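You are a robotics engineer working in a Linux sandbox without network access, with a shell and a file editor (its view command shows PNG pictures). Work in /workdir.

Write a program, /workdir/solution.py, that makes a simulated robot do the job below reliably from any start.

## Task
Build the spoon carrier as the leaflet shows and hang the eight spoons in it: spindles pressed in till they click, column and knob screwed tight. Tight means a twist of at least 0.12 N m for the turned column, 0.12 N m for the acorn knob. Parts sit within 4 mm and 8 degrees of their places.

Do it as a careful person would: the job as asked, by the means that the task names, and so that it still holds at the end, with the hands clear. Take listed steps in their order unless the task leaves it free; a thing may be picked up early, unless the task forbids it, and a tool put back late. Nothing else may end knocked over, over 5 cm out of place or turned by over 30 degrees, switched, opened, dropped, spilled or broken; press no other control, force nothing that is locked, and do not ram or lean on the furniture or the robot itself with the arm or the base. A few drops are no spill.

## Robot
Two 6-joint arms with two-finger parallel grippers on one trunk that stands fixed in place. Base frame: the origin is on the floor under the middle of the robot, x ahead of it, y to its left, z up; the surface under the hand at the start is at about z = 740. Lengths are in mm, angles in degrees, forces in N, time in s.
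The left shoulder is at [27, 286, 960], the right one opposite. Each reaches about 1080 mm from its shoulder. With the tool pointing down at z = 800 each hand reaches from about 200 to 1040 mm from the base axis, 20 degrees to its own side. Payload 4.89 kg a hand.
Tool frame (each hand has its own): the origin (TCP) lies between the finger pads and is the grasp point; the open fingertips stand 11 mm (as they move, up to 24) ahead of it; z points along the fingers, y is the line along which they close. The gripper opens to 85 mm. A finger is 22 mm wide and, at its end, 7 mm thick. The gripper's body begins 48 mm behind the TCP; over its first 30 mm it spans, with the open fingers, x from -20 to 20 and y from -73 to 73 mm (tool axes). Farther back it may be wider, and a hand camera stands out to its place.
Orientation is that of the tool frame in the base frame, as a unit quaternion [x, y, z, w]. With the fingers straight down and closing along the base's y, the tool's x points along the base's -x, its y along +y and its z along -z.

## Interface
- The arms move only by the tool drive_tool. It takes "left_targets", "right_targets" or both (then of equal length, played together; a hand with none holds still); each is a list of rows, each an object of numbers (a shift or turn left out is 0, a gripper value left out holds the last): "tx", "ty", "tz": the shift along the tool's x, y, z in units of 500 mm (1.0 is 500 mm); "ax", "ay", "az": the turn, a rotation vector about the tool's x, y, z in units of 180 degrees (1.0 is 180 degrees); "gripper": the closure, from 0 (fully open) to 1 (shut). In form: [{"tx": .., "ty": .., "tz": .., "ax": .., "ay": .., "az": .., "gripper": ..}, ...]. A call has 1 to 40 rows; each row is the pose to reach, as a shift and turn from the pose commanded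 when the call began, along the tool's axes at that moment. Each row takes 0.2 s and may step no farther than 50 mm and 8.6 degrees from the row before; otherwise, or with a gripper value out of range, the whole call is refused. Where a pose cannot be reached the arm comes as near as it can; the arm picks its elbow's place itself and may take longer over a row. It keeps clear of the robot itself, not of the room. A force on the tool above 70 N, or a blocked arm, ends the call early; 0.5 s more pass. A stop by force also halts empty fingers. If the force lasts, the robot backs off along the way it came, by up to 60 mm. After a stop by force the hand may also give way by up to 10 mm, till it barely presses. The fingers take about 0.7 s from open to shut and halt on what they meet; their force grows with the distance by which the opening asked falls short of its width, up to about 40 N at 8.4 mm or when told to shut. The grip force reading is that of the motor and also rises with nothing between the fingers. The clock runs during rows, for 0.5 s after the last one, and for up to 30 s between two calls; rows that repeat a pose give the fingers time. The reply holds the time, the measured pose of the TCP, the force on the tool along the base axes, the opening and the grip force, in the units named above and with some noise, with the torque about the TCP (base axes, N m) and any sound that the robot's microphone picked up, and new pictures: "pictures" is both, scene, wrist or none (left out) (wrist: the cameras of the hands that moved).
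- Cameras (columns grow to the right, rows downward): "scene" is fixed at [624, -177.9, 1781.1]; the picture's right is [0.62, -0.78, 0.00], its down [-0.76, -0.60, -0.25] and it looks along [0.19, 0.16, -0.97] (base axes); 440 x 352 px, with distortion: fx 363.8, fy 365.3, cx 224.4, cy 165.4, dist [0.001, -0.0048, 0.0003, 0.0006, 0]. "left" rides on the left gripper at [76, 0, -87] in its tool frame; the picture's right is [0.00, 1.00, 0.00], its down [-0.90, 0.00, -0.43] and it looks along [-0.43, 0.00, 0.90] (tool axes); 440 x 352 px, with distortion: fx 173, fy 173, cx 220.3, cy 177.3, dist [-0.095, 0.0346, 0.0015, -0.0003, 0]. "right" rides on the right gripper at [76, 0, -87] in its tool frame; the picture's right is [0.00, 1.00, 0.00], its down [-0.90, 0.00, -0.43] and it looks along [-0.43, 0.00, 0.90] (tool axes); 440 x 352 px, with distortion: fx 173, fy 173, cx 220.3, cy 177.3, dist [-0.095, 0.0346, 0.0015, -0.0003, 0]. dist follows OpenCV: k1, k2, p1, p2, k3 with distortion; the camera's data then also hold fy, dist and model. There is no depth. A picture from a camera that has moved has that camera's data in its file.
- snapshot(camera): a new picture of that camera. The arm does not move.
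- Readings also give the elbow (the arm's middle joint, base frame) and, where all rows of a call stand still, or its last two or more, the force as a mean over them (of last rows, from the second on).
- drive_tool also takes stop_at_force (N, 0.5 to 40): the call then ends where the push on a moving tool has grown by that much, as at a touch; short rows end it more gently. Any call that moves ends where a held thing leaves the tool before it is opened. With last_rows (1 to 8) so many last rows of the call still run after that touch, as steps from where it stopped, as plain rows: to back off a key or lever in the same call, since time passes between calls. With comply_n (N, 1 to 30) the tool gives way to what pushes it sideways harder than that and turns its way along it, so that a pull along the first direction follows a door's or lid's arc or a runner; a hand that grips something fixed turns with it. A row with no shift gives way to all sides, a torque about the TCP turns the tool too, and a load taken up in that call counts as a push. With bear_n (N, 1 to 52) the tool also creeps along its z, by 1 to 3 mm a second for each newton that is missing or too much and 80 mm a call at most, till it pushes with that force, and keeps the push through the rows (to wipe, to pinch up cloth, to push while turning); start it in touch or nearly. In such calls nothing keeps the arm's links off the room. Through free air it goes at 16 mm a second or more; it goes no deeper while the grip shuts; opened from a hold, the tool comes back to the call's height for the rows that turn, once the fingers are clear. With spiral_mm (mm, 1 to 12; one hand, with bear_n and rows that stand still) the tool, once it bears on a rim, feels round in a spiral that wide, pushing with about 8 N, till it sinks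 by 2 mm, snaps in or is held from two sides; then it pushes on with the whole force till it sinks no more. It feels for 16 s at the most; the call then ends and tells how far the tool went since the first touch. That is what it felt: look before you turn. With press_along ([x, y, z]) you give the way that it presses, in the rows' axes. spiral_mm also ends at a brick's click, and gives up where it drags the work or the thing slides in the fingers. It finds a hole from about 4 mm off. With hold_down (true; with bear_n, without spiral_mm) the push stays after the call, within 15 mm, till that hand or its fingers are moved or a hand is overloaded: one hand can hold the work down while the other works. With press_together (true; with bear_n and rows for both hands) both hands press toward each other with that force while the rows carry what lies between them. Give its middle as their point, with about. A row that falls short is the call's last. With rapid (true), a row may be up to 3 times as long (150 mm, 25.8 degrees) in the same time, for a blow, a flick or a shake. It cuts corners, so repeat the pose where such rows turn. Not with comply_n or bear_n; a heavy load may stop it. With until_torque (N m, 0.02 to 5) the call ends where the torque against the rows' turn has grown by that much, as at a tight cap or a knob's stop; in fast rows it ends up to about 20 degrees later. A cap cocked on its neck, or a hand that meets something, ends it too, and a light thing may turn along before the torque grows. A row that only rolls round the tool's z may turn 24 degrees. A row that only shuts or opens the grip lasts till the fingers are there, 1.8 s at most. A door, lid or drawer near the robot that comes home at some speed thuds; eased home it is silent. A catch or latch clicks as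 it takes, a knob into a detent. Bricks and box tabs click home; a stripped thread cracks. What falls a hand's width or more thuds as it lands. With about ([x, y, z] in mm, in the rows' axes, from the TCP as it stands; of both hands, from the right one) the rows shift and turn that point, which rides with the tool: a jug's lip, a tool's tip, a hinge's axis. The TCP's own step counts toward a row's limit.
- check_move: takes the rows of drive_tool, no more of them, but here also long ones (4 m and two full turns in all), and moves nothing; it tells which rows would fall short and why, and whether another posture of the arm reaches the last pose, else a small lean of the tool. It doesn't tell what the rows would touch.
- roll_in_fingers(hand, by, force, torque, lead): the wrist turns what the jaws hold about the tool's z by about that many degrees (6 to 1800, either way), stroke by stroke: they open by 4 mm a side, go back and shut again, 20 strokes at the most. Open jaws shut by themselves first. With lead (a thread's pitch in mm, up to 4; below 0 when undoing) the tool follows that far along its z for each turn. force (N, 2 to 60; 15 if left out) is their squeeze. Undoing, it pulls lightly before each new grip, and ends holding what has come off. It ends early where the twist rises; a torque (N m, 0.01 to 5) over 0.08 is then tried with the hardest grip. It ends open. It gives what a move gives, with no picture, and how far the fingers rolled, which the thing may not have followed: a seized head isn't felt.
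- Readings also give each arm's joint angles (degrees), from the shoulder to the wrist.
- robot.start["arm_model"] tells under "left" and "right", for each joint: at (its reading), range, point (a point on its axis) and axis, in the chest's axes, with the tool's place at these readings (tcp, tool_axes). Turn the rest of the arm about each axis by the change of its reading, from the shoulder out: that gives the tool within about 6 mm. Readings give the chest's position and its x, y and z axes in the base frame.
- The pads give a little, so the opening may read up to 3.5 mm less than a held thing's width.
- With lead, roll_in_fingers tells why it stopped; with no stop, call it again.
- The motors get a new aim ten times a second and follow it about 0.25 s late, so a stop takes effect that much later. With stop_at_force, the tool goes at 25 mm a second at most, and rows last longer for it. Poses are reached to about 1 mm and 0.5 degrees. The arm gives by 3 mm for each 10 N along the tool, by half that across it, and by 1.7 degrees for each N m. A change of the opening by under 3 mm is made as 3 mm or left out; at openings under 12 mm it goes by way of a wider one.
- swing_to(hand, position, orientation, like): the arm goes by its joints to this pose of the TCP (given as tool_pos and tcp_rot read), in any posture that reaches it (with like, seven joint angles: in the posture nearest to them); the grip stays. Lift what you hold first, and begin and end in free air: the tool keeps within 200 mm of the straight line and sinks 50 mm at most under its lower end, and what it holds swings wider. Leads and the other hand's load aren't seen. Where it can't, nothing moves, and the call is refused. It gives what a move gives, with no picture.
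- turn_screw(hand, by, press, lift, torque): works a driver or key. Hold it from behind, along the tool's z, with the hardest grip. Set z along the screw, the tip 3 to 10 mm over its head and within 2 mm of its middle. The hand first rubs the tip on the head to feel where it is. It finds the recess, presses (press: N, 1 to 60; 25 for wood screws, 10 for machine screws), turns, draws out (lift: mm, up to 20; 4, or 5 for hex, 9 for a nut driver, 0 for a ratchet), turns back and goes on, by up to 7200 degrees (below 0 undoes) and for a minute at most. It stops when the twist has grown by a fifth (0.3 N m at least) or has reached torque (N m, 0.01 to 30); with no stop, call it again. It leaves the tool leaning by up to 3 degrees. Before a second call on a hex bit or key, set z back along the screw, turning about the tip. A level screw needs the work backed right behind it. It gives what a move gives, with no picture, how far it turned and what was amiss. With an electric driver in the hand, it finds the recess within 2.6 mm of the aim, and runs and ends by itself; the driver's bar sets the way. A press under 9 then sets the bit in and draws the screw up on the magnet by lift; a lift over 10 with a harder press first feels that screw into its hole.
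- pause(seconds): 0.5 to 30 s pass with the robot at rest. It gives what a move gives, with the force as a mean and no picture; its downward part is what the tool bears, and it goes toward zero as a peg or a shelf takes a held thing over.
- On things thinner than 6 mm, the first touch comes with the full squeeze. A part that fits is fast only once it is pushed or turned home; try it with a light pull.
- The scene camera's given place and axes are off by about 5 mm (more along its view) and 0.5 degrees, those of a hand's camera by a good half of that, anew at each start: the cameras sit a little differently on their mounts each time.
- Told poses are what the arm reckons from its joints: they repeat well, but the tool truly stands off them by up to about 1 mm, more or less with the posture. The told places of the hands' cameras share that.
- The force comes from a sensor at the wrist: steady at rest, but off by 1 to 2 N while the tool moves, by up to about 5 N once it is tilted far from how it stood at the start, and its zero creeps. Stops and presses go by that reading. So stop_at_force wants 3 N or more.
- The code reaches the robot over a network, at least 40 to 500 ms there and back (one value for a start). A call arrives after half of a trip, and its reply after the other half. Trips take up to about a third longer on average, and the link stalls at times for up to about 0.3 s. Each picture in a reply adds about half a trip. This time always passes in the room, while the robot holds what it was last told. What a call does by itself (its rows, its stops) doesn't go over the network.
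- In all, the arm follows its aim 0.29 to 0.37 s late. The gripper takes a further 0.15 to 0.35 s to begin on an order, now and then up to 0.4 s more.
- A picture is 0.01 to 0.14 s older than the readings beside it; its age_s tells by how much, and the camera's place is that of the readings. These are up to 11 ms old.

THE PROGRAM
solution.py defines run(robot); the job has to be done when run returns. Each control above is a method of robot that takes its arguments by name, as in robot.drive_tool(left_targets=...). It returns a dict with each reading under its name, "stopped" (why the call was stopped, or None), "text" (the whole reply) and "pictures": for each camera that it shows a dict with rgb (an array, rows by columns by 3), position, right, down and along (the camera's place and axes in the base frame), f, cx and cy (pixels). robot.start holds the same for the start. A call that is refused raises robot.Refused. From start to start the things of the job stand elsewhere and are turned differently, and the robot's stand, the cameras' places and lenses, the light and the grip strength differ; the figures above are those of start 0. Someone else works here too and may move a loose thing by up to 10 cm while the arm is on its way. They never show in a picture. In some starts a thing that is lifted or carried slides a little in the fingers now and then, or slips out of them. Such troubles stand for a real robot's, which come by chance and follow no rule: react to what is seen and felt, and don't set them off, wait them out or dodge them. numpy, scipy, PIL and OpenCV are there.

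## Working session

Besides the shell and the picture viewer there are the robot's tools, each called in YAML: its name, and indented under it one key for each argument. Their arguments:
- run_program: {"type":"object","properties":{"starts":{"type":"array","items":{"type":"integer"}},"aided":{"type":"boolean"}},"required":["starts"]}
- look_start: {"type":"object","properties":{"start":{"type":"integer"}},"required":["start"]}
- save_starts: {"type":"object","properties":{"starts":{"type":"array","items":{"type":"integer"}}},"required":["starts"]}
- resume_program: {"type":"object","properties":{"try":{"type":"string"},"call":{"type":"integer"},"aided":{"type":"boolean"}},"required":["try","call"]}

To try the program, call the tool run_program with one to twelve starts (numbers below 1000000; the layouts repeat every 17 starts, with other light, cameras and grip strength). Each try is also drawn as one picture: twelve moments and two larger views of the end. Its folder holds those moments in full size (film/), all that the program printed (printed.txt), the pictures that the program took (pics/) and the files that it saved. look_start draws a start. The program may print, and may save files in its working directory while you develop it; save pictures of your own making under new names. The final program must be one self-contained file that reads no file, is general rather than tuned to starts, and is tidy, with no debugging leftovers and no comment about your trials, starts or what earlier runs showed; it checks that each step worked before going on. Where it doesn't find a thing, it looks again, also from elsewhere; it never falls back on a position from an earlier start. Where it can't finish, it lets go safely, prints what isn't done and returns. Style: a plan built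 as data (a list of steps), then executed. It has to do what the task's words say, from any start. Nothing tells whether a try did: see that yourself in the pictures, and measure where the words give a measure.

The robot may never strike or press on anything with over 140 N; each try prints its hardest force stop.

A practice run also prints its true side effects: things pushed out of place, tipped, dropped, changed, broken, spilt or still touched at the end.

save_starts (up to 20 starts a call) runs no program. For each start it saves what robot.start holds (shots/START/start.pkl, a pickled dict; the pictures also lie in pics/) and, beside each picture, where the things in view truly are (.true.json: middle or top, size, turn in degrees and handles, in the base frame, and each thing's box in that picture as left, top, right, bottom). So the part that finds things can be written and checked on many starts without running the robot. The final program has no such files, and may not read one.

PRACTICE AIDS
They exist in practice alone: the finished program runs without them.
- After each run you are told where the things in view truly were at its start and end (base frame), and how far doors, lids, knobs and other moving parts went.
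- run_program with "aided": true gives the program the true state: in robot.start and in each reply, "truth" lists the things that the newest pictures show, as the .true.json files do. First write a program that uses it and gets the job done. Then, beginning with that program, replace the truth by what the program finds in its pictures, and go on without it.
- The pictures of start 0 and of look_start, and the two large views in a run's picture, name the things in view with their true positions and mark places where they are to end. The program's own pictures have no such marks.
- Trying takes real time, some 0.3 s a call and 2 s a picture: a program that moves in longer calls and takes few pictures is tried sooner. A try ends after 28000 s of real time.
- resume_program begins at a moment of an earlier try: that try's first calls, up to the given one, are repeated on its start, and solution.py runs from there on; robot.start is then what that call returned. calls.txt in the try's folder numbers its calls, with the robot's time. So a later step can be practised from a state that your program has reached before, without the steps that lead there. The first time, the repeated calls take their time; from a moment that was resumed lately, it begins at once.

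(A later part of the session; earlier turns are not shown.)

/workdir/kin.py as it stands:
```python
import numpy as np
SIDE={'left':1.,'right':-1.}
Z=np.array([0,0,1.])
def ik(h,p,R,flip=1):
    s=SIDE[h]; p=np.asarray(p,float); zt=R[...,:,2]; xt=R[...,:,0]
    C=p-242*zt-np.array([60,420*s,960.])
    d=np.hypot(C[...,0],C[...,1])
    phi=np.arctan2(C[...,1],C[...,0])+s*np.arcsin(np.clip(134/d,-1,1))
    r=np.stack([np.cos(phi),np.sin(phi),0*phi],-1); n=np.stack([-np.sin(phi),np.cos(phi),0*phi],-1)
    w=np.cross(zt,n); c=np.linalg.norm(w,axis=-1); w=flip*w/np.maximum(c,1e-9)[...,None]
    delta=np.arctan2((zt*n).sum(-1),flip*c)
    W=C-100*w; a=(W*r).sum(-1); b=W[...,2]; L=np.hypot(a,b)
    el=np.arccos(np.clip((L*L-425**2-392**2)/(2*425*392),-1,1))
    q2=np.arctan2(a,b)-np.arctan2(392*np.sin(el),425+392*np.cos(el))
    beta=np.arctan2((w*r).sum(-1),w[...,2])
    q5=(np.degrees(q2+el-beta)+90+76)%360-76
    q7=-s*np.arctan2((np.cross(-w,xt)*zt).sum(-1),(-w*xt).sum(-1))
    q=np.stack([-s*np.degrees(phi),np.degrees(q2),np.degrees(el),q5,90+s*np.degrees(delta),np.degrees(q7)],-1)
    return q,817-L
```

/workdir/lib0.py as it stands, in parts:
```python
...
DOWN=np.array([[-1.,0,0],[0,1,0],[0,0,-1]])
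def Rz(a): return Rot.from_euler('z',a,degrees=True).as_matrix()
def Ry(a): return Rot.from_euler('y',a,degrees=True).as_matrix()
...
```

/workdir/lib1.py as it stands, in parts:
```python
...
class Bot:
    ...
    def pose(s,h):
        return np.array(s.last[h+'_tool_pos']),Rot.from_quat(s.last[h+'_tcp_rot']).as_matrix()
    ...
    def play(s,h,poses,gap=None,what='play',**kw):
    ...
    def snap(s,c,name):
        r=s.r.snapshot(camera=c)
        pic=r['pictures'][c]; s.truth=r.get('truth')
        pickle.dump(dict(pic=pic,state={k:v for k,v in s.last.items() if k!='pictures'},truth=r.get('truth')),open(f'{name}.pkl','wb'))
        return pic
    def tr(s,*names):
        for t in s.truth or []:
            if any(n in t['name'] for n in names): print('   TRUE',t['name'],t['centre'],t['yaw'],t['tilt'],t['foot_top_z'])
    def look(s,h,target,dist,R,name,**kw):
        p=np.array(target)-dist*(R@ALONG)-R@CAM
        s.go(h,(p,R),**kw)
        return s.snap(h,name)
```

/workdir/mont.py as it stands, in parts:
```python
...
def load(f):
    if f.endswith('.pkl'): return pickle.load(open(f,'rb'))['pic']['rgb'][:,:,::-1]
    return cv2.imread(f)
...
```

```bash
cd /workdir; cat lib1.py; cat meas.py; cat cal1.py; cat mont.py; cat solution.py
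```

```text
import numpy as np, cv2, pickle, os, time
from scipy.spatial.transform import Rotation as Rot
from lib0 import KD,RC,rays,proj,onz,tri,lp,Rx,Ry,Rz,DOWN,CAM,ALONG
from kin import ik,SIDE,Z
np.set_printoptions(precision=2,suppress=True,linewidth=150)
LO=np.array([-168,-93,6,-64,5,-173.]);HI=np.array([168,110,162,271,168,173.])
def unit(v): v=np.asarray(v,float); return v/np.linalg.norm(v)
def frame(z,x):
    z=unit(z);x=unit(np.asarray(x,float)-z*np.dot(x,z));return np.array([x,np.cross(z,x),z]).T
def ok(h,P,R):
    q,m=ik(h,P,R); return (m>1)&(q>LO).all(-1)&(q<HI).all(-1)
def interp(h,p0,R0,p1,R1,step=45,turn=8):
    for k in (0,1,-1):
        rv=Rot.from_matrix(R0.T@R1).as_rotvec()
        t=np.linspace(0,1,61)
        RR=lambda t:R0@(Rot.from_rotvec(t[:,None]*rv)*Rot.from_rotvec(np.outer(t,[0,0,2*np.pi*k]))).as_matrix()
        Q=Rot.from_matrix(RR(t)); ang=np.degrees((Q[:-1].inv()*Q[1:]).magnitude().max()*60)
        q,m=ik(h,p0+t[:,None]*(p1-p0),RR(t))
        if np.abs(np.diff(q[:,5])).max()<100 and np.abs(q[1:,5]).max()<174:
            if m.min()<1 or (q[:,:5]<LO[:5]).any() or (q[:,:5]>HI[:5]).any(): raise RuntimeError(f'unreachable {h} {p1} {m.min()} {q.min(0)} {q.max(0)}')
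            n=int(max(1,np.ceil(np.linalg.norm(p1-p0)/step),np.ceil(ang/turn)))
            t=np.arange(1,n+1)/n
            return list(zip(p0+t[:,None]*(p1-p0),RR(t)))
    raise RuntimeError(f'no roll {q[-1]}')
class Bot:
    def __init__(s,robot):
        s.r=robot; s.last=robot.start; s.cmd={h:s.pose(h) for h in SIDE}; s.t0=time.time()
    def pose(s,h):
        return np.array(s.last[h+'_tool_pos']),Rot.from_quat(s.last[h+'_tcp_rot']).as_matrix()
    def rep(s,h,what):
        L=s.last;q,Q=s.pose(h);p,R=s.cmd[h]
        extra=[l for l in L['text'].split('\n') if l.split(':')[0] not in L or 'sound' in l]
        extra=[l for l in extra if 'joints allow' not in l]
        other={k:v for k,v in L.items() if not k.startswith(('left','right','chest')) and k not in(str(L['stopped']).split(':')[0],'text','pictures','clock','stopped','truth','arm_model')}
        print(f"{L['clock']:6.1f} {h[0]} {what}",q,'err',(q-p).round(1),'F',L[h+'_wrist_force'],'T',L[h+'_ft_torque'],'gap',L[h+'_finger_gap'],L[h+'_finger_force'],(L['stopped'] or '').replace('the force on the tool changed by as much as was asked; the commanded pose now lies on the row\'s line, as far along as the tool got','TOUCH'),extra or '',other or '',flush=True)
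    def rows(s,h,poses):
        p0,R0=s.cmd[h];out=[]
        for p,R in poses:
            t=R0.T@(p-p0)/500;a=Rot.from_matrix(R0.T@R).as_rotvec()/np.pi
            out.append(dict(zip(('tx','ty','tz','ax','ay','az'),map(float,[*t,*a]))))
        return out
    def play(s,h,poses,gap=None,what='play',**kw):
        n=20 if len(poses)>1 and max(np.degrees(Rot.from_matrix(s.cmd[h][1].T@R).magnitude()) for p,R in poses)>170 else 40
        for i in range(0,len(poses),n):
            part=poses[i:i+n];rows=s.rows(h,part)
            if gap is not None:
                for r in rows:r['gripper']=float(np.clip(1-gap/85,0,1))
            s.last=s.r.drive_tool(**{h+'_targets':rows},**kw)
            s.cmd[h]=part[-1]
            s.rep(h,what)
            if s.last['stopped'] or 'bear_n' in kw or 'comply_n' in kw:
                s.cmd[h]=s.pose(h);break
        return s.last
    def go(s,h,*wps,step=45,turn=8,hold=1,gap=None,**kw):
        p0,R0=s.cmd[h];poses=[]
        for w in wps:
            p,R=(np.array(w[0],float),w[1]) if len(w)==2 else (np.array(w,float),R0)
            poses+=interp(h,p0,R0,p,R,step,turn);p0,R0=p,R
        return s.play(h,poses+[poses[-1]]*hold,gap,'go',**kw)
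    def by(s,h,d,**kw): return s.go(h,s.cmd[h][0]+np.array(d),**kw)
    def grip(s,h,gap,n=1,**kw): return s.play(h,[s.cmd[h]]*n,gap,f'grip{gap}',**kw)
    def call(s,h,name,**kw):
        s.last=getattr(s.r,name)(**kw); s.rep(h,name)
        if name!='pause': s.cmd[h]=s.pose(h)
        return s.last
    def snap(s,c,name):
        r=s.r.snapshot(camera=c)
        pic=r['pictures'][c]; s.truth=r.get('truth')
        pickle.dump(dict(pic=pic,state={k:v for k,v in s.last.items() if k!='pictures'},truth=r.get('truth')),open(f'{name}.pkl','wb'))
        return pic
    def tr(s,*names):
        for t in s.truth or []:
            if any(n in t['name'] for n in names): print('   TRUE',t['name'],t['centre'],t['yaw'],t['tilt'],t['foot_top_z'])
    def look(s,h,target,dist,R,name,**kw):
        p=np.array(target)-dist*(R@ALONG)-R@CAM
        s.go(h,(p,R),**kw)
        return s.snap(h,name)
from lib1 import *
def fastproj(pic,P):
    q=(P-pic['position'])@RC(pic); x=q[...,0]/q[...,2];y=q[...,1]/q[...,2];r2=x*x+y*y
    k1,k2,p1,p2,k3=pic['dist'];g=1+r2*(k1+r2*(k2+r2*k3))
    return np.stack([pic['cx']+pic['f']*(x*g+2*p1*x*y+p2*(r2+2*x*x)),pic['cy']+pic['fy']*(y*g+p1*(r2+2*y*y)+2*p2*x*y)],-1)
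def ortho(pic,o,ex,ey,xr,yr,res,grid=10):
    xs=np.arange(xr[0],xr[1],res);ys=np.arange(yr[1],yr[0],-res)
    P=np.array(o)+xs[None,:,None]*np.array(ex)+ys[:,None,None]*np.array(ey)
    uv=fastproj(pic,P).astype(np.float32)
    im=cv2.remap(np.ascontiguousarray(pic['rgb'][:,:,::-1]),uv[...,0],uv[...,1],cv2.INTER_CUBIC)
    if grid:
        ov=im.copy()
        for x in np.arange(np.ceil(xr[0]/grid)*grid,xr[1],grid):
            u=int(round((x-xr[0])/res));cv2.line(ov,(u,0),(u,9999),(255,255,0),1);cv2.putText(im,f'{x:.0f}',(u+1,10),0,0.35,(0,255,255),1)
        for y in np.arange(np.ceil(yr[0]/grid)*grid,yr[1],grid):
            v=int(round((yr[1]-y)/res));cv2.line(ov,(0,v),(9999,v),(255,255,0),1);cv2.putText(im,f'{y:.0f}',(0,v-1),0,0.35,(0,255,255),1)
        im=cv2.addWeighted(im,0.75,ov,0.25,0)
    return im
def corr(pic,c):
    p=dict(pic);R=RC(pic);p['position']=pic['position']+R@c[:3];R=R@Rot.from_rotvec(c[3:],degrees=True).as_matrix()
    p['right'],p['down'],p['along']=R.T;return p
from meas import *
from scipy.optimize import least_squares
pics=[lp(f'runs/005_start0/cal{i}.pkl') for i in range(4)]+[lp('runs/004_start0/w1.pkl')]
W=np.array([749,339,750.]);obs=[]
for i,p in enumerate(pics):
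    im=ortho(p,W,[1,0,0],[0,1,0],(-90,90),(-90,90),0.25,0).astype(np.float32)
    r=im[...,2];bg=cv2.medianBlur(r.astype(np.uint8),101).astype(np.float32)
    m=(r<0.62*bg).astype(np.uint8)
    n,lab,st,ce=cv2.connectedComponentsWithStats(m)
    for s,c in zip(st[1:],ce[1:]):
        x,y=c[0]*0.25-90,90-c[1]*0.25;A=s[4]/16;rad=np.hypot(x,y)
        if 35<A<200 and (abs(rad-41)<5 or abs(rad-68)<5):
            ang=np.degrees(np.arctan2(y,x));obs.append((i,fastproj(p,W+[x,y,0]),rad>55,ang,A))
print(len(obs),np.median([o[4] for o in obs if o[2]]),np.median([o[4] for o in obs if not o[2]]),np.median([o[3]%45 for o in obs if not o[2]]))
a0=np.median([o[3]%45 for o in obs if not o[2]])
def res(v):
    out=[]
    P=[corr(p,v[:6]) for p in pics]
    for i,uv,sl,ang,A in obs:
        a=a0+22.5*sl;a+=45*round((ang-a)/45)+v[9];r=v[11] if sl else v[10]
        out.append(fastproj(P[i],W+v[6:9]+r*np.array([np.cos(np.radians(a)),np.sin(np.radians(a)),0]))-uv)
    return np.r_[np.ravel(out),v[:3]/3*.3,v[3:6]/.3*.3]
s=least_squares(res,np.r_[np.zeros(10),41,68],loss='soft_l1',f_scale=.3)
print(s.x,np.std(s.fun),a0+s.x[9]);np.save('tmp/calL0.npy',s.x[:6])
c=s.x[:6];W2=W+s.x[6:9]*[1,1,0];a=a0+s.x[9]
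ex=Rz(a)[:,0];ey=Rz(a)[:,1]
A=ortho(corr(pics[4],c),W2,ex,ey,(-90,90),(-30,90),0.15)
cv2.imwrite('tmp/m.png',A)
r=s.fun[:-6].reshape(-1,2);e=np.hypot(*r.T);print(np.sort(e)[::6]); print([(o[0],int(o[2]),round(o[4])) for o,x in zip(obs,e) if x>1])
import sys,cv2,numpy as np,pickle
def load(f):
    if f.endswith('.pkl'): return pickle.load(open(f,'rb'))['pic']['rgb'][:,:,::-1]
    return cv2.imread(f)
def mont(files,out,cols=2,k=1.7,rot=False):
    ims=[]
    for f in files:
        im=load(f)
        if rot: im=im[::-1,::-1]
        im=cv2.resize(np.ascontiguousarray(im),None,fx=k,fy=k,interpolation=cv2.INTER_CUBIC)
        cv2.putText(im,f.split('/')[-1],(4,14),0,0.5,(0,255,255),1)
        ims.append(im)
    while len(ims)%cols: ims.append(ims[0]*0)
    cv2.imwrite(out,np.vstack([np.hstack(ims[i:i+cols]) for i in range(0,len(ims),cols)]))
if __name__=='__main__':
    mont(sys.argv[4:],'/workdir/tmp/m.png',int(sys.argv[1]),float(sys.argv[2]),sys.argv[3]=='r')
import sys,os
sys.path.insert(0,'/workdir')
from lib1 import *
def run(robot):
    b=Bot(robot)
    L,R='left','right'
    F=np.array([696.5,-7.3,0.])
    b.cmd[L]=(b.cmd[L][0]+[0.2,0.5,0],b.cmd[L][1])
    def press():
        for f in (16,22,28,34,40):
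            r=b.play(L,[b.cmd[L]]*6,what=f'bear{f}',bear_n=f)
            if 'snap' in str(r.get('heard')): break
    b.by(L,[0,0,-58]); b.grip(L,0); press(); b.grip(L,16); b.by(L,[0,0,70])
    u=Rz(-97.3)[:,0];v=Rz(-97.3)[:,1]
    for k,(i,j) in enumerate([(-1,0),(2,0),(-1,1),(0,1),(1,1),(2,1)]):
        S=np.array([914,313.3,0])+38*i*u+42*j*v
        G=Rz(-7)@Ry(-12*j)@DOWN; off=-24.5*G[:,2]
        b.go(L,([800,200,1010],G),(S+850*Z+off,G),gap=16); b.snap(L,f'p{k}'); b.go(L,S+(809+2.5*j)*Z+off,step=15)
        b.grip(L,0); b.by(L,[0,0,60],step=30)
        a=190+45*(k+1); H=F+42*Rz(a)[:,0]; G=Rz(a-180 if k in(0,1,5) else a)@Ry(-12*j)@DOWN; off=-24.5*G[:,2]
        b.go(L,[800,200,1020],(H+990*Z+off,G),H+(931+2.5*j)*Z+off); b.snap(L,f'q{k}'); b.tr('slot')
        b.go(L,H+905*Z+off,step=3,stop_at_force=5)
        press(); b.grip(L,16); b.by(L,[0,0,80])
    b.look(L,F+865*Z+[0,0,0],240,Rz(0)@Ry(10)@DOWN,'v0'); b.tr('slot','foot','spind')
```

View /workdir/start0/pics/000_scene.png

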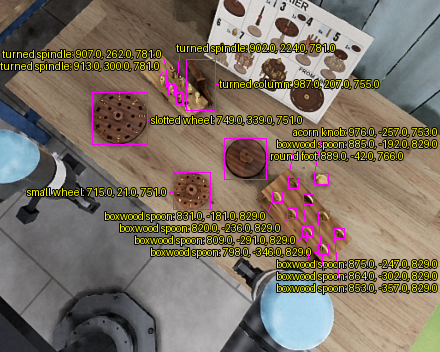

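```bash
cd /workdir; ls shots/0 shots/0/pics; python3 -c "
import json,pickle
t=json.load(open('shots/0/pics/'+[f for f in __import__('os').listdir('shots/0/pics') if 'scene' in f and 'true' in f][0]))
print(json.dumps(t)[:2500])
s=pickle.load(open('shots/0/start.pkl','rb'))
print(s.keys()); print({k:(v if k!='rgb' else v.shape) for k,v in s['pictures']['scene'].items()})
"; python3 mont.py 3 1.3 n $(for i in 0 1 2 3 4 5 6 7 8; do ls shots/$i/pics/*scene.png; done)
```

```text
shots/0:
pics
start.pkl

shots/0/pics:
000_left.json
000_left.png
000_left.true.json
000_right.json
000_right.png
000_right.true.json
000_scene.json
000_scene.png
000_scene.true.json
{"time_s": 0.0, "things": [{"name": "round foot", "centre": [889.0, -42.0, 766.0], "size": [124.0, 124.0, 52.0], "yaw": -79.0, "tilt": 0, "foot_top_z": [740.0, 792.0], "box": [224, 138, 266, 179]}, {"name": "slotted wheel", "centre": [749.0, 339.0, 751.0], "size": [165.0, 165.0, 22.0], "yaw": -71.0, "tilt": 0, "foot_top_z": [740.0, 762.0], "box": [92, 92, 147, 144]}, {"name": "small wheel", "centre": [715.0, 21.0, 751.0], "size": [104.0, 104.0, 22.0], "yaw": -55.0, "tilt": 0, "foot_top_z": [740.0, 762.0], "box": [173, 172, 210, 209]}, {"name": "boxwood spoon", "centre": [831.0, -181.0, 829.0], "size": [31.0, 8.0, 130.0], "yaw": -101.0, "tilt": 0, "foot_top_z": [764.0, 894.0], "box": [272, 191, 282, 202]}, {"name": "boxwood spoon", "centre": [820.0, -236.0, 829.0], "size": [31.0, 8.0, 130.0], "yaw": -101.0, "tilt": 0, "foot_top_z": [764.0, 894.0], "box": [287, 208, 296, 219]}, {"name": "boxwood spoon", "centre": [809.0, -291.0, 829.0], "size": [31.0, 8.0, 130.0], "yaw": -101.0, "tilt": 0, "foot_top_z": [764.0, 894.0], "box": [302, 226, 312, 236]}, {"name": "boxwood spoon", "centre": [798.0, -346.0, 829.0], "size": [31.0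, 8.0, 130.0], "yaw": -101.0, "tilt": 0, "foot_top_z": [764.0, 894.0], "box": [318, 243, 328, 254]}, {"name": "boxwood spoon", "centre": [885.0, -192.0, 829.0], "size": [31.0, 8.0, 130.0], "yaw": -101.0, "tilt": 0, "foot_top_z": [764.0, 894.0], "box": [288, 177, 298, 188]}, {"name": "boxwood spoon", "centre": [875.0, -247.0, 829.0], "size": [31.0, 8.0, 130.0], "yaw": -101.0, "tilt": 0, "foot_top_z": [764.0, 894.0], "box": [303, 194, 313, 204]}, {"name": "boxwood spoon", "centre": [864.0, -302.0, 829.0], "size": [31.0, 8.0, 130.0], "yaw": -101.0, "tilt": 0, "foot_top_z": [764.0, 894.0], "box": [318, 211, 329, 221]}, {"name": "boxwood spoon", "centre": [853.0, -357.0, 829.0], "size": [31.0, 8.0, 130.0], "yaw": -101.0, "tilt": 0, "foot_top_z": [764.0, 894.0], "box": [334, 228, 344, 238]}, {"name": "turned column", "centre": [987.0, 207.0, 755.0], "size": [30.0, 30.0, 177.0], "yaw": 155.0, "tilt": 90, "foot_top_z": [737.0, 772.0], "box": [186, 59, 215, 110]}, {"name": "acorn knob", "centre": [976.0, -257.0, 753.0], "size": [27.0, 27.0, 38.0], "yaw": -86.0, "tilt": 90, "foot_top_z": [740.0, 767.0], "box": [314, 173, 328, 184]}, {"name": "turned spindle", "centre": [913.0, 300.0, 781.0], "size": [14.0, 14.0, 69.0], "yaw": -98.0, "tilt": 0, "foot_top_z": [747.0, 816.0], "box": [159, 75, 166, 87]}, {"name": "turned spindle", "centre": [907.0, 262.0, 
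dict_keys(['stopped', 'text', 'clock', 'left_tool_pos', 'left_tcp_rot', 'left_wrist_force', 'left_ft_torque', 'left_finger_gap', 'left_finger_force', 'left_joint angles', 'left_elbow', 'right_tool_pos', 'right_tcp_rot', 'right_wrist_force', 'right_ft_torque', 'right_finger_gap', 'right_finger_force', 'right_joint angles', 'right_elbow', 'chest position', 'chest axes', 'pictures', 'arm_model'])
{'position': array([ 624. , -177.9, 1781.1]), 'right': array([ 0.6246, -0.781 ,  0.    ]), 'down': array([-0.7564, -0.605 , -0.2487]), 'along': array([ 0.1942,  0.1553, -0.9686]), 'f': 363.8, 'cx': 224.4, 'cy': 165.4, 'fy': 365.3, 'dist': array([ 0.001 , -0.0048,  0.0003,  0.0006,  0.    ]), 'model': 'radial', 'age_s': 0.107, 'rgb': (352, 440, 3)}
```

View /workdir/tmp/m.png

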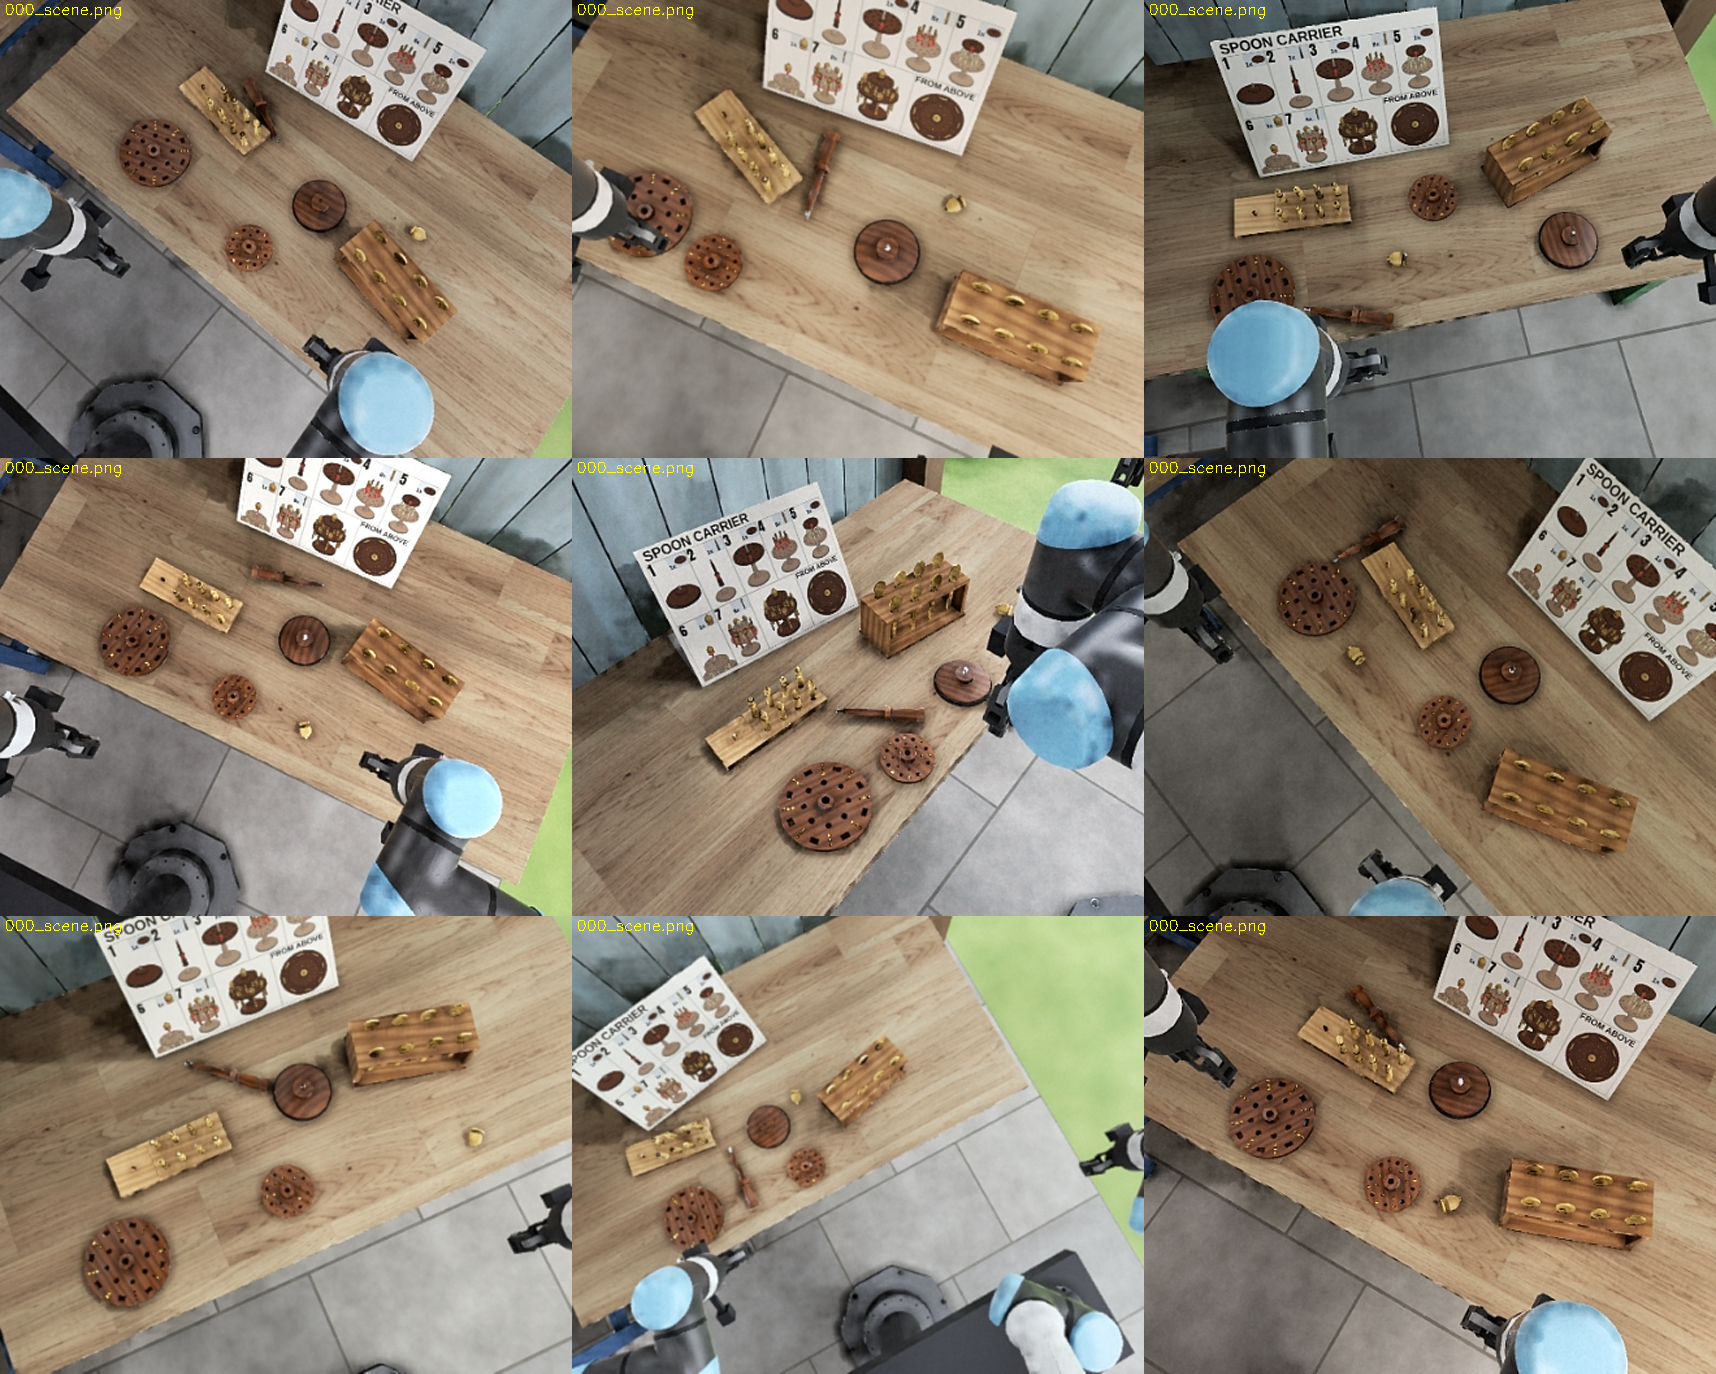

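```bash
cd /workdir; python3 mont.py 3 1.3 n $(for i in 9 10 11 12 13 14 15 16; do ls shots/$i/pics/*scene.png; done); cat > tt.py <<'E'
import json,numpy as np
def truth(i):
    T={}
    for c in ('scene','left','right'):
        for t in json.load(open(f'/workdir/shots/{i}/pics/000_{c}.true.json'))['things']:
            L=T.setdefault(t['name'],[])
            if not any(u['centre']==t['centre'] for u in L): L.append(t)
    return T
if __name__=='__main__':
  for i in range(17):
    T=truth(i); s=f'{i:2d} '
    for n in ('round foot','slotted wheel','small wheel','turned column','acorn knob'):
        t=T.get(n,[None])[0]
        s+=f"{n.split()[-1][:4]}{[int(x) for x in t['centre']]}{int(t['yaw']) if n[0] in 'ta' else ''}{'/%d'%t['tilt'] if n[0] in 'ta' else ''} " if t else n+'? '
    for n in ('boxwood spoon','turned spindle'):
        L=T.get(n,[]); s+=f"{n.split()[-1][:4]}{len(L)}{np.mean([t['centre'][:2] for t in L],0).astype(int)}{int(L[0]['yaw'])} "
    print(s, [n for n in T if n.split()[-1] not in ('foot','wheel','column','knob','spoon','spindle')])
E
python3 tt.py
```

```text
 0 foot[889, -42, 766] whee[749, 339, 751] whee[715, 21, 751] colu[987, 207, 755]155/90 knob[976, -257, 753]-86/90 spoo8[ 841 -269]-101 spin3[907 262]-98  []
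 1 foot[844, -57, 766] whee[726, 386, 751] whee[694, 228, 751] colu[925, 119, 755]-171/90 knob[976, -137, 753]142/90 spoo8[ 801 -310]-89 spin3[896 264]-117  []
 2 foot[712, -194, 766] whee[718, 458, 751] whee[860, 64, 751] colu[643, 275, 755]71/90 knob[737, 163, 753]75/90 spoo8[ 896 -183]-71 spin3[860 339]-93  []
 3 foot[899, -79, 766] whee[720, 287, 751] whee[704, 13, 751] colu[1019, 22, 755]-76/90 knob[706, -172, 753]-148/90 spoo8[ 917 -310]-101 spin3[857 195]-92  []
 4 foot[697, -8, 766] whee[724, 386, 751] whee[674, 215, 751] colu[775, 176, 755]37/90 knob[748, -257, 753]16/90 spoo8[890 -84]-102 spin3[914 313]-97  []
 5 foot[927, -17, 766] whee[745, 382, 751] whee[763, 3, 751] colu[912, 408, 755]81/90 knob[724, 228, 753]84/90 spoo8[ 804 -249]-63 spin3[867 237]-99  []
 6 foot[910, -124, 766] whee[734, 329, 751] whee[734, -14, 751] colu[1006, 6, 755]50/90 knob[678, -404, 753]133/90 spoo8[ 902 -357]-104 spin3[877 152]-89  []
 7 foot[848, 12, 766] whee[722, 309, 751] whee[698, -31, 751] colu[756, 137, 755]-3/90 knob[884, -95, 753]161/90 spoo8[ 825 -277]-75 spin3[902 258]-97  []
 8 foot[947, 19, 766] whee[717, 314, 751] whee[715, 41, 751] colu[1004, 239, 755]-24/90 knob[737, -75, 753]-42/90 spoo8[ 829 -268]-71 spin3[901 226]-94  []
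 9 foot[965, 71, 766] whee[744, 456, 751] whee[715, 216, 751] colu[769, 145, 755]67/90 knob[922, -169, 753]87/90 spoo8[ 800 -166]-93 spin3[902 281]-84  []
10 foot[984, 77, 766] whee[706, 317, 751] whee[772, 79, 751] colu[1016, 288, 770]-70/91 knob[709, -126, 753]-157/90 spoo8[ 853 -222]-113 spin3[877 296]-91  []
11 foot[687, -292, 766] whee[729, 429, 751] whee[722, 149, 751] colu[965, 50, 755]30/90 knob[829, -26, 753]-174/90 spoo8[ 879 -272]-82 spin3[890 238]-98  []
12 foot[886, 68, 766] whee[701, 472, 751] whee[697, 217, 751] colu[1059, 303, 755]140/90 knob[980, -101, 753]-42/90 spoo8[ 830 -214]-107 spin3[884 327]-89  []
13 foot[776, 86, 766] whee[703, 564, 751] whee[751, 260, 751] colu[909, 482, 761]30/86 knob[925, 23, 753]-54/90 spoo8[ 853 -182]-72 spin3[880 320]-96  []
14 foot[998, -7, 766] whee[721, 444, 751] whee[737, 215, 751] colu[859, 143, 755]-155/90 knob[730, 101, 753]-153/90 spoo8[ 755 -157]-57 spin3[879 303]-89  []
15 foot[904, 106, 766] whee[708, 500, 751] whee[700, 116, 751] colu[706, 381, 756]-158/98 knob[797, -336, 753]-58/90 spoo8[ 882 -135]-107 spin3[859 361]-103  []
16 foot[715, -196, 766] whee[706, 359, 751] whee[680, 125, 751] colu[855, 353, 771]129/90 knob[871, -120, 753]-69/90 spoo8[ 856 -317]-90 spin3[894 263]-81  []
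```

View /workdir/tmp/m.png

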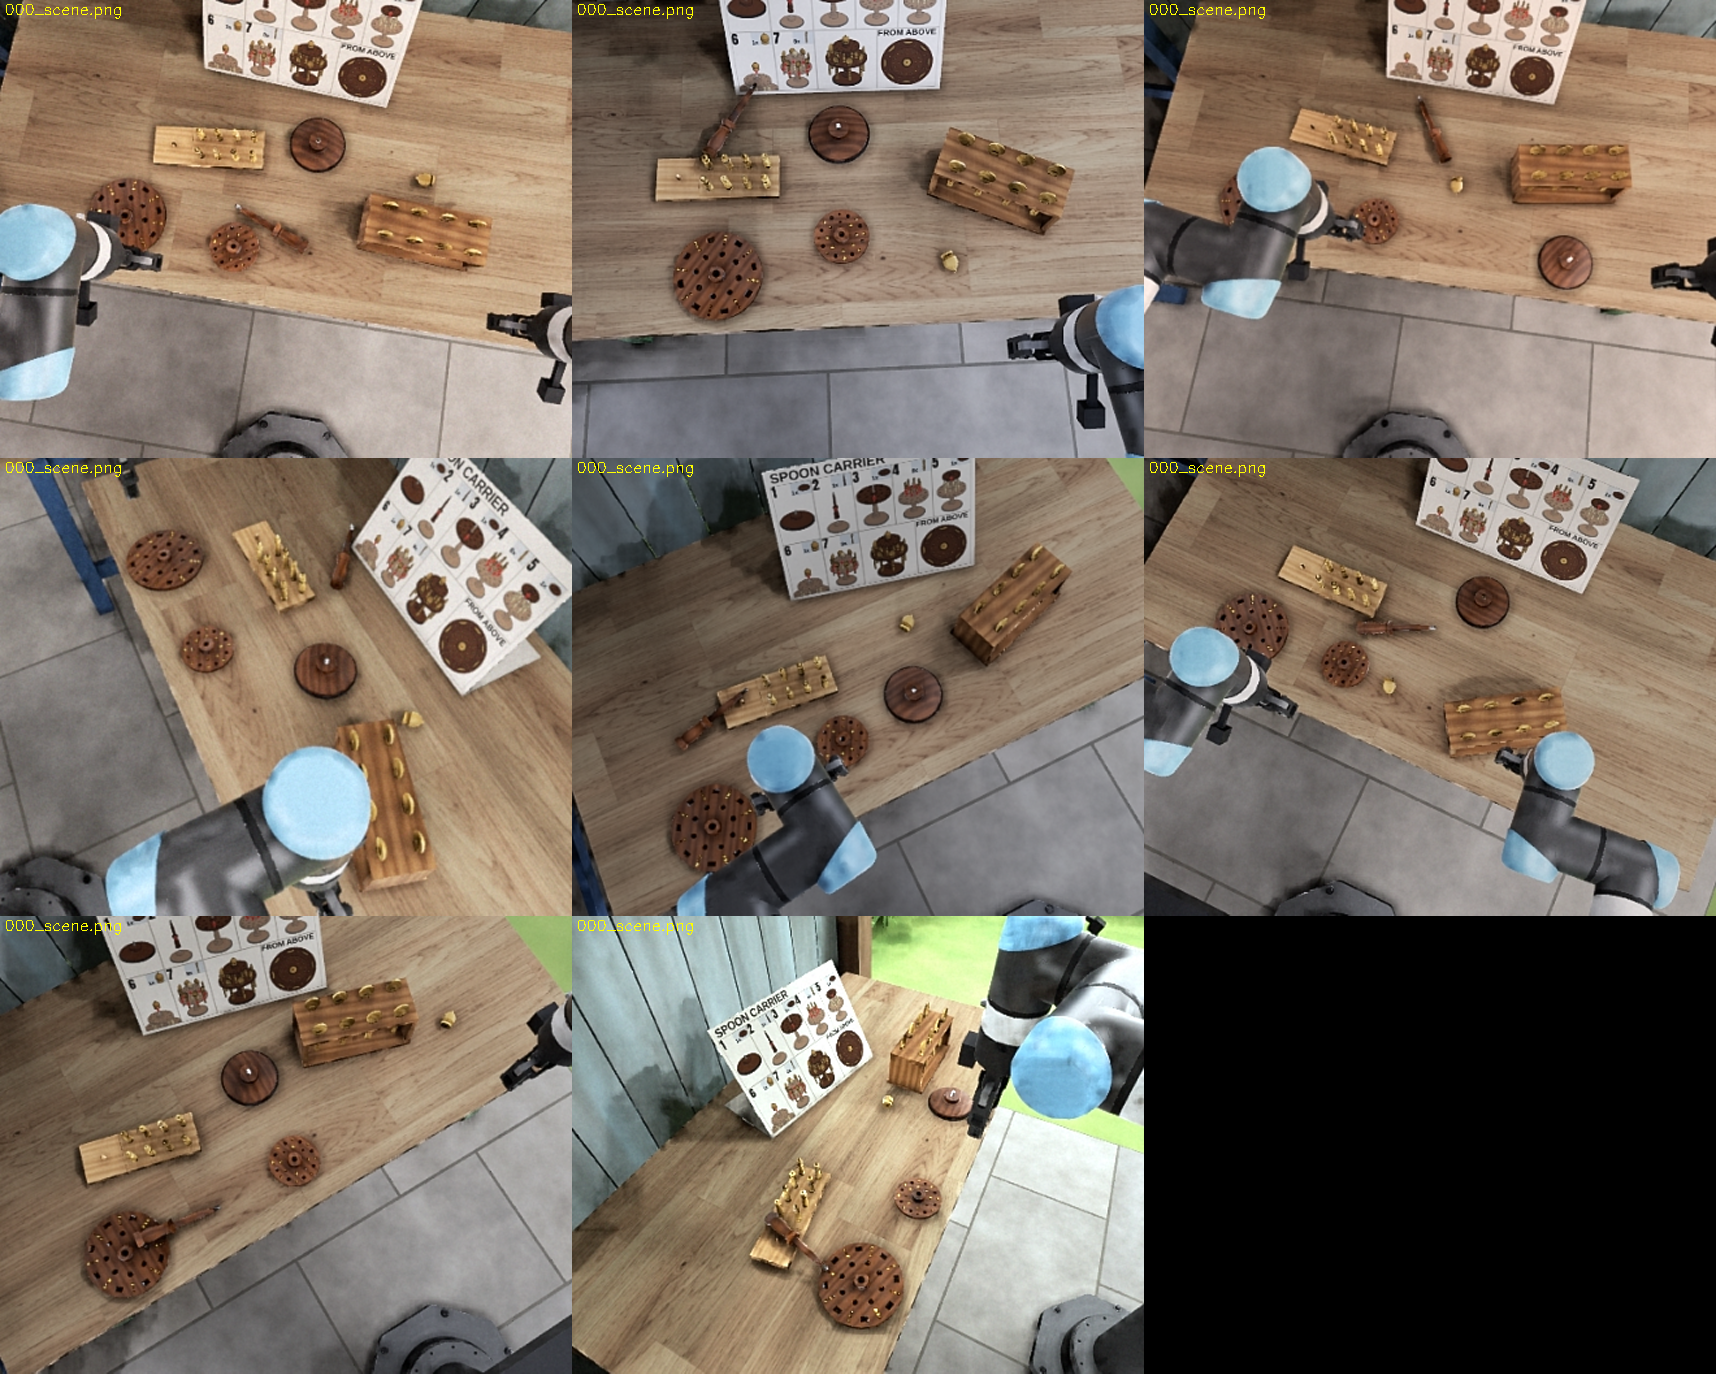

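```bash
cd /workdir; tail -n 22 runs/013_start4/printed.txt | cut -c1-220; tail -n 5 runs/013_start4/calls.txt | cut -c1-200; ls runs/013_start4; head -n 14 runs/014_start4/printed.txt | cut -c1-220
```

```text
 298.1 l go [654.8 -14.9 945.9] err [-0.1 -0.7 -0.1] F [-0.2, 0.1, 0.8] T [-0.01, -0.11, 0.01] gap 6.1 32.1   
 299.5 l go [654.8 -14.7 944.3] err [-0.1 -0.5 -0.2] F [0.3, 0.0, 0.0] T [0.0, -0.02, 0.02] gap 6.1 31.9   
 300.8 l go [654.9 -15.  943.3] err [ 0.  -0.8  0.3] F [0.0, 0.3, -0.2] T [-0.06, -0.01, 0.02] gap 6.1 31.9   
 302.2 l go [654.8 -14.9 941.4] err [-0.1 -0.7 -0.1] F [0.2, -0.1, 0.7] T [0.0, 0.04, 0.02] gap 6.1 32.4   
 303.5 l go [654.6 -14.9 940.8] err [-0.3 -0.7  0.8] F [-0.5, 0.0, 2.3] T [-0.01, -0.03, 0.02] gap 6.1 31.5   
 304.9 l go [654.5 -15.  940.6] err [-0.4 -0.8  2.1] F [-0.2, -0.1, 3.9] T [0.0, 0.01, 0.03] gap 6.1 31.6   
 306.2 l go [654.5 -15.1 940.4] err [-0.4 -0.9  3.4] F [-0.9, 0.2, 6.1] T [-0.02, -0.03, 0.02] gap 6.1 32.3   
 307.5 l go [654.5 -15.3 939.9] err [-0.4 -1.1  4.4] F [-1.2, 0.2, 10.1] T [0.02, 0.06, 0.02] gap 6.1 31.7   
 308.9 l go [654.6 -15.5 939.9] err [-0.3 -1.3  5.9] F [-1.4, 0.6, 11.9] T [-0.01, 0.06, 0.02] gap 6.1 32.1   
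   TRUE round foot [696.0, -7.0, 766.0] -180.0 0 [740.0, 792.0]
   TRUE slotted wheel [696.0, -8.0, 866.0] -102.0 4 [848.0, 885.0]
   TRUE turned spindle [919.0, 351.0, 781.0] -97.0 0 [747.0, 816.0]
   TRUE turned spindle [655.0, -15.0, 889.0] -80.0 2 [854.0, 924.0]
   TRUE turned spindle [661.0, 16.0, 889.0] -140.0 4 [854.0, 924.0]
 310.1 l go [654.8 -14.8 941.9] err [-0.1 -0.6 -0.1] F [0.2, 0.2, 0.8] T [-0.03, -0.03, 0.01] gap 6.1 32.3   
 311.5 l grip16 [654.8 -14.7 941.9] err [-0.1 -0.5 -0.1] F [0.0, 0.1, 0.6] T [-0.02, -0.01, 0.01] gap 15.8 0.0   
 312.8 l go [ 654.7  -14.7 1002.1] err [-0.2 -0.5  0.1] F [-0.7, 0.2, -0.2] T [-0.04, -0.12, 0.0] gap 15.8 0.1   
   TRUE round foot [696.0, -7.0, 766.0] -180.0 0 [740.0, 792.0]
   TRUE slotted wheel [697.0, -7.0, 865.0] -102.0 0 [854.0, 876.0]
   TRUE turned spindle [919.0, 351.0, 781.0] -97.0 0 [747.0, 816.0]
   TRUE turned spindle [656.0, -15.0, 891.0] -81.0 0 [857.0, 926.0]
   TRUE turned spindle [663.0, 16.0, 890.0] -140.0 0 [855.0, 924.0]
135 309.0 s snapshot
136 310.1 s drive_tool
137 311.5 s drive_tool
138 312.8 s drive_tool
139 312.9 s snapshot
calls.txt
film
film.png
pics
printed.txt
solution.py
v0.pkl
v1.pkl
v2.pkl
v4.pkl
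v5.pkl
 314.3 l go [654.9 -14.9 943.8] err [ 0.1 -0.6 -0.4] F [0.0, 0.3, 0.6] T [-0.04, -0.01, 0.02] gap 15.8 0.0   
 315.6 l grip0 [654.9 -14.9 943.9] err [ 0.1 -0.6 -0.3] F [-0.3, 0.1, 0.1] T [-0.01, -0.06, 0.02] gap 6.1 31.5   
 317.6 l bear16 [655.2 -15.6 942. ] err [ 0.4 -1.3 -2.2] F [-0.8, 0.0, 15.5] T [0.0, 0.0, 0.03] gap 6.1 32.4   
 319.5 l bear22 [653.1 -15.7 938.7] err [-2.1 -0.1 -3.3] F [-7.6, -0.8, 21.1] T [0.07, 0.15, 0.04] gap 6.1 32.0   {'heard': 'snap'}
 321.7 l grip16 [653.2 -15.6 939.2] err [0.1 0.1 0.5] F [-0.6, -0.4, 0.1] T [0.05, -0.1, 0.01] gap 15.8 0.1   
 323.1 l go [654.7 -15.1 997.8] err [  1.6   0.6 -10.9] F [0.0, -0.3, 0.0] T [0.04, -0.02, -0.01] gap 15.8 0.1   
 326.4 l go [920.4 351.7 863.5] err [  1.6   0.7 -11. ] F [-0.1, -0.4, 0.1] T [0.04, -0.03, -0.01] gap 15.8 0.1   
 328.2 l go [920.8 351.6 823. ] err [  2.    0.6 -10.5] F [-0.7, 0.1, 0.6] T [-0.02, -0.11, 0.01] gap 15.8 0.1   
 329.7 l grip0 [920.8 351.7 822.7] err [  2.    0.7 -10.8] F [-0.5, 0.4, 0.6] T [-0.07, -0.08, 0.01] gap 11.9 33.7   
 331.0 l go [920.8 351.9 882.7] err [  2.    0.9 -10.8] F [0.4, 0.1, -0.5] T [-0.02, 0.05, -0.01] gap 11.9 34.0   
 335.2 l go [673.2 -40.3 945.3] err [  0.8   1.4 -10.2] F [-2.8, 2.0, 2.0] T [0.09, -0.11, 0.14] gap 12.2 33.8   
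   TRUE slotted wheel [702.0, -12.0, 868.0] -102.0 3 [851.0, 885.0]
 336.8 l go [672.4 -41.  937.5] err [-0.   0.7  8. ] F [-3.4, 1.5, 2.7] T [0.08, -0.01, 0.14] gap 12.2 33.4 stopped in row 5 (left hand): TOUCH  
 338.8 l bear16 [673.8 -40.7 913.4] err [  1.4   0.3 -24.1] F [-0.1, -0.7, 0.2] T [0.08, -0.02, 0.02] gap 11.9 33.5   
```

```bash
cd /workdir; cat > lib2.py <<'E'
from lib1 import *
import lib1
class Bot(lib1.Bot):
    def go(s,h,*w,**kw):
        s.cmd[h]=s.pose(h); return super().go(h,*w,**kw)
    def by(s,h,d,**kw):
        p,R=s.pose(h); return s.go(h,(p+np.array(d),R),**kw)
    def stay(s,h,n=1,gap=None,what='stay',**kw):
        s.cmd[h]=s.pose(h); return s.play(h,[s.cmd[h]]*n,gap,what,**kw)
    def grip(s,h,gap,n=1,**kw): return s.stay(h,n,gap,f'grip{gap}',**kw)
    def T(s,name): return [t for t in s.truth if name in t['name']]
E
cat > solution.py <<'E'
import sys,os
sys.path.insert(0,'/workdir')
from lib2 import *
def run(robot):
    b=Bot(robot)
    L,R='left','right'
    F=np.array([696.5,-7.3,0.])
    def press():
        for f in (24,34,44):
            G=b.pose(L)[1]
            r=b.stay(L,6,what=f'bear{f}',bear_n=f,press_along=[float(x) for x in G.T@-Z])
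            if 'snap' in str(r.get('heard')): break
        b.by(L,[0,0,0.45*f],hold=0); b.grip(L,16); b.by(L,[0,0,70])
    b.by(L,[0,0,-58]); b.grip(L,0); press()
    u=Rz(-97.3)[:,0];v=Rz(-97.3)[:,1]
    for k,(i,j) in enumerate([(-1,0),(2,0),(-1,1),(0,1),(1,1),(2,1)]):
        b.snap(L,f'o{k}'); b.tr('slot'); w=b.T('slotted')
        if w: yaw=w[0]['yaw']
        S=np.array([914,313.3,0])+38*i*u+42*j*v
        G=Rz(-7)@Ry(-12*j)@DOWN; off=-24.5*G[:,2]
        b.go(L,([800,200,1010],G),(S+850*Z+off,G),gap=16); b.snap(L,f'p{k}'); b.go(L,S+(809+1.5*j)*Z+off,step=15)
        b.grip(L,0); b.by(L,[0,0,60],step=30)
        a=190+45*(k+1); a+=(yaw+22.5-a+22.5)%45-22.5; H=F+42*Rz(a)[:,0]; G=Rz(a-180 if k in(0,1,5) else a)@Ry(-12*j)@DOWN; off=-24.5*G[:,2]
        b.go(L,[800,200,1020],(H+1010*Z+off,G),H+(933+1.5*j)*Z+off); b.snap(L,f'q{k}'); b.tr('slot')
        b.go(L,H+905*Z+off,step=3,stop_at_force=5)
        if b.pose(L)[0][2]>946: print('not in');return
        press()
    b.look(L,F+865*Z+[0,0,0],240,Rz(0)@Ry(10)@DOWN,'v0'); b.tr('slot','foot','spind')
E
```

```text
(no output)
```

resume_program:
  try: "runs/013_start4"
  call: 139
  aided: true

```text
start 4: the program ran to its end; ended at 335 s after 15 calls; force stops 0; side effects: sc spindle0 is still touched; picture: runs/015_start4/film.png
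truly, at the start (base frame, mm): round foot middle [697.0, -8.0, 766.0], turned -163.0 degrees; slotted wheel middle [724.0, 386.0, 751.0], turned -108.0 degrees; small wheel middle [674.0, 215.0, 751.0], turned -1.0 degrees; boxwood spoon middle [881.0, 4.0, 829.0], turned -102.0 degrees; boxwood spoon middle [869.0, -51.0, 829.0], turned -102.0 degrees; boxwood spoon middle [857.0, -106.0, 829.0], turned -102.0 degrees; boxwood spoon middle [845.0, -160.0, 829.0], turned -102.0 degrees; boxwood spoon middle [936.0, -8.0, 829.0], turned -102.0 degrees; boxwood spoon middle [924.0, -63.0, 829.0], turned -102.0 degrees; boxwood spoon middle [912.0, -118.0, 829.0], turned -102.0 degrees; boxwood spoon middle [899.0, -172.0, 829.0], turned -102.0 degrees; turned column middle [775.0, 176.0, 755.0], turned 37.0 degrees; acorn knob middle [748.0, -257.0, 753.0], turned 16.0 degrees; turned spindle middle [919.0, 351.0, 781.0], turned -97.0 degrees; turned spindle middle [914.0, 313.0, 781.0], turned -97.0 degrees; turned spindle middle [909.0, 276.0, 781.0], turned -97.0 degrees
truly, at the end (base frame, mm): round foot middle [696.0, -7.0, 766.0], turned -180.0 degrees; slotted wheel middle [697.0, -7.0, 865.0], turned -101.0 degrees; small wheel middle [674.0, 215.0, 751.0], turned -1.0 degrees; boxwood spoon middle [881.0, 4.0, 829.0], turned -102.0 degrees; boxwood spoon middle [869.0, -51.0, 829.0], turned -102.0 degrees; boxwood spoon middle [857.0, -106.0, 829.0], turned -102.0 degrees; boxwood spoon middle [845.0, -160.0, 829.0], turned -102.0 degrees; boxwood spoon middle [936.0, -8.0, 829.0], turned -102.0 degrees; boxwood spoon middle [924.0, -63.0, 829.0], turned -102.0 degrees; boxwood spoon middle [912.0, -118.0, 829.0], turned -102.0 degrees; boxwood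 spoon middle [899.0, -172.0, 829.0], turned -102.0 degrees; turned column middle [696.0, -7.0, 865.0], turned 135.0 degrees; acorn knob middle [748.0, -257.0, 753.0], turned 16.0 degrees; turned spindle middle [676.0, -33.0, 898.0], turned -29.0 degrees; turned spindle middle [656.0, -15.0, 890.0], turned -80.0 degrees; turned spindle middle [662.0, 15.0, 890.0], turned -139.0 degrees
 314.3 l go [654.7 -15.1 943.9] err [ 0.2 -0.5 -0.3] F [0.0, 0.3, 0.6] T [-0.04, -0.01, 0.02] gap 15.8 0.0   
 315.6 l grip0 [654.7 -15.1 944. ] err [0.  0.  0.1] F [-0.3, 0.1, 0.1] T [-0.01, -0.06, 0.02] gap 6.1 31.7   
 317.6 l bear24 [653.3 -15.5 938.8] err [-1.4 -0.4 -5.2] F [-7.4, -0.3, 21.7] T [0.01, 0.19, 0.03] gap 6.1 32.2   {'heard': 'snap'}
 318.5 l go [654.4 -14.8 939.6] err [  1.1   0.7 -10. ] F [-1.0, -0.9, 2.6] T [-0.03, 0.04, 0.0] gap 6.1 31.9   
 319.9 l grip16 [654.2 -14.7 939.2] err [-0.2  0.1 -0.4] F [-0.9, -0.5, 1.9] T [0.06, -0.03, 0.01] gap 15.8 0.0   
 321.2 l go [ 654.6  -14.7 1009. ] err [ 0.4  0.  -0.2] F [-0.6, -0.3, 0.1] T [0.04, -0.11, -0.02] gap 15.8 0.2   
   TRUE slotted wheel [697.0, -7.0, 865.0] -101.0 0 [854.0, 876.0]
 324.7 l go [919.2 351.7 875.5] err [0.4 0.7 1. ] F [-0.4, 0.1, 0.3] T [-0.02, -0.06, 0.0] gap 15.8 0.0   
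 326.4 l go [918.7 350.6 833.4] err [-0.1 -0.4 -0.1] F [-0.1, 0.2, 0.1] T [-0.03, -0.03, 0.02] gap 15.8 0.0   
 327.9 l grip0 [918.7 350.6 833.4] err [0. 0. 0.] F [0.1, 0.2, 0.1] T [-0.03, -0.01, 0.02] gap 6.1 31.7   
 329.2 l go [918.7 350.4 892.7] err [ 0.  -0.2 -0.7] F [-0.1, 0.4, -0.5] T [-0.06, -0.03, 0.0] gap 6.1 31.7   
 333.4 l go [673.1 -42.4 957.9] err [-0.2 -0.1  0.4] F [-0.6, 0.4, 0.3] T [-0.06, -0.08, 0.02] gap 6.1 32.3   
   TRUE slotted wheel [697.0, -7.0, 865.0] -101.0 0 [854.0, 876.0]
 335.4 l go [673.4 -42.8 948.5] err [ 0.1 -0.5 19. ] F [-0.1, -0.2, 1.7] T [-0.02, -0.02, 0.01] gap 6.1 32.2 stopped in row 7 (left hand): TOUCH  
not in
```

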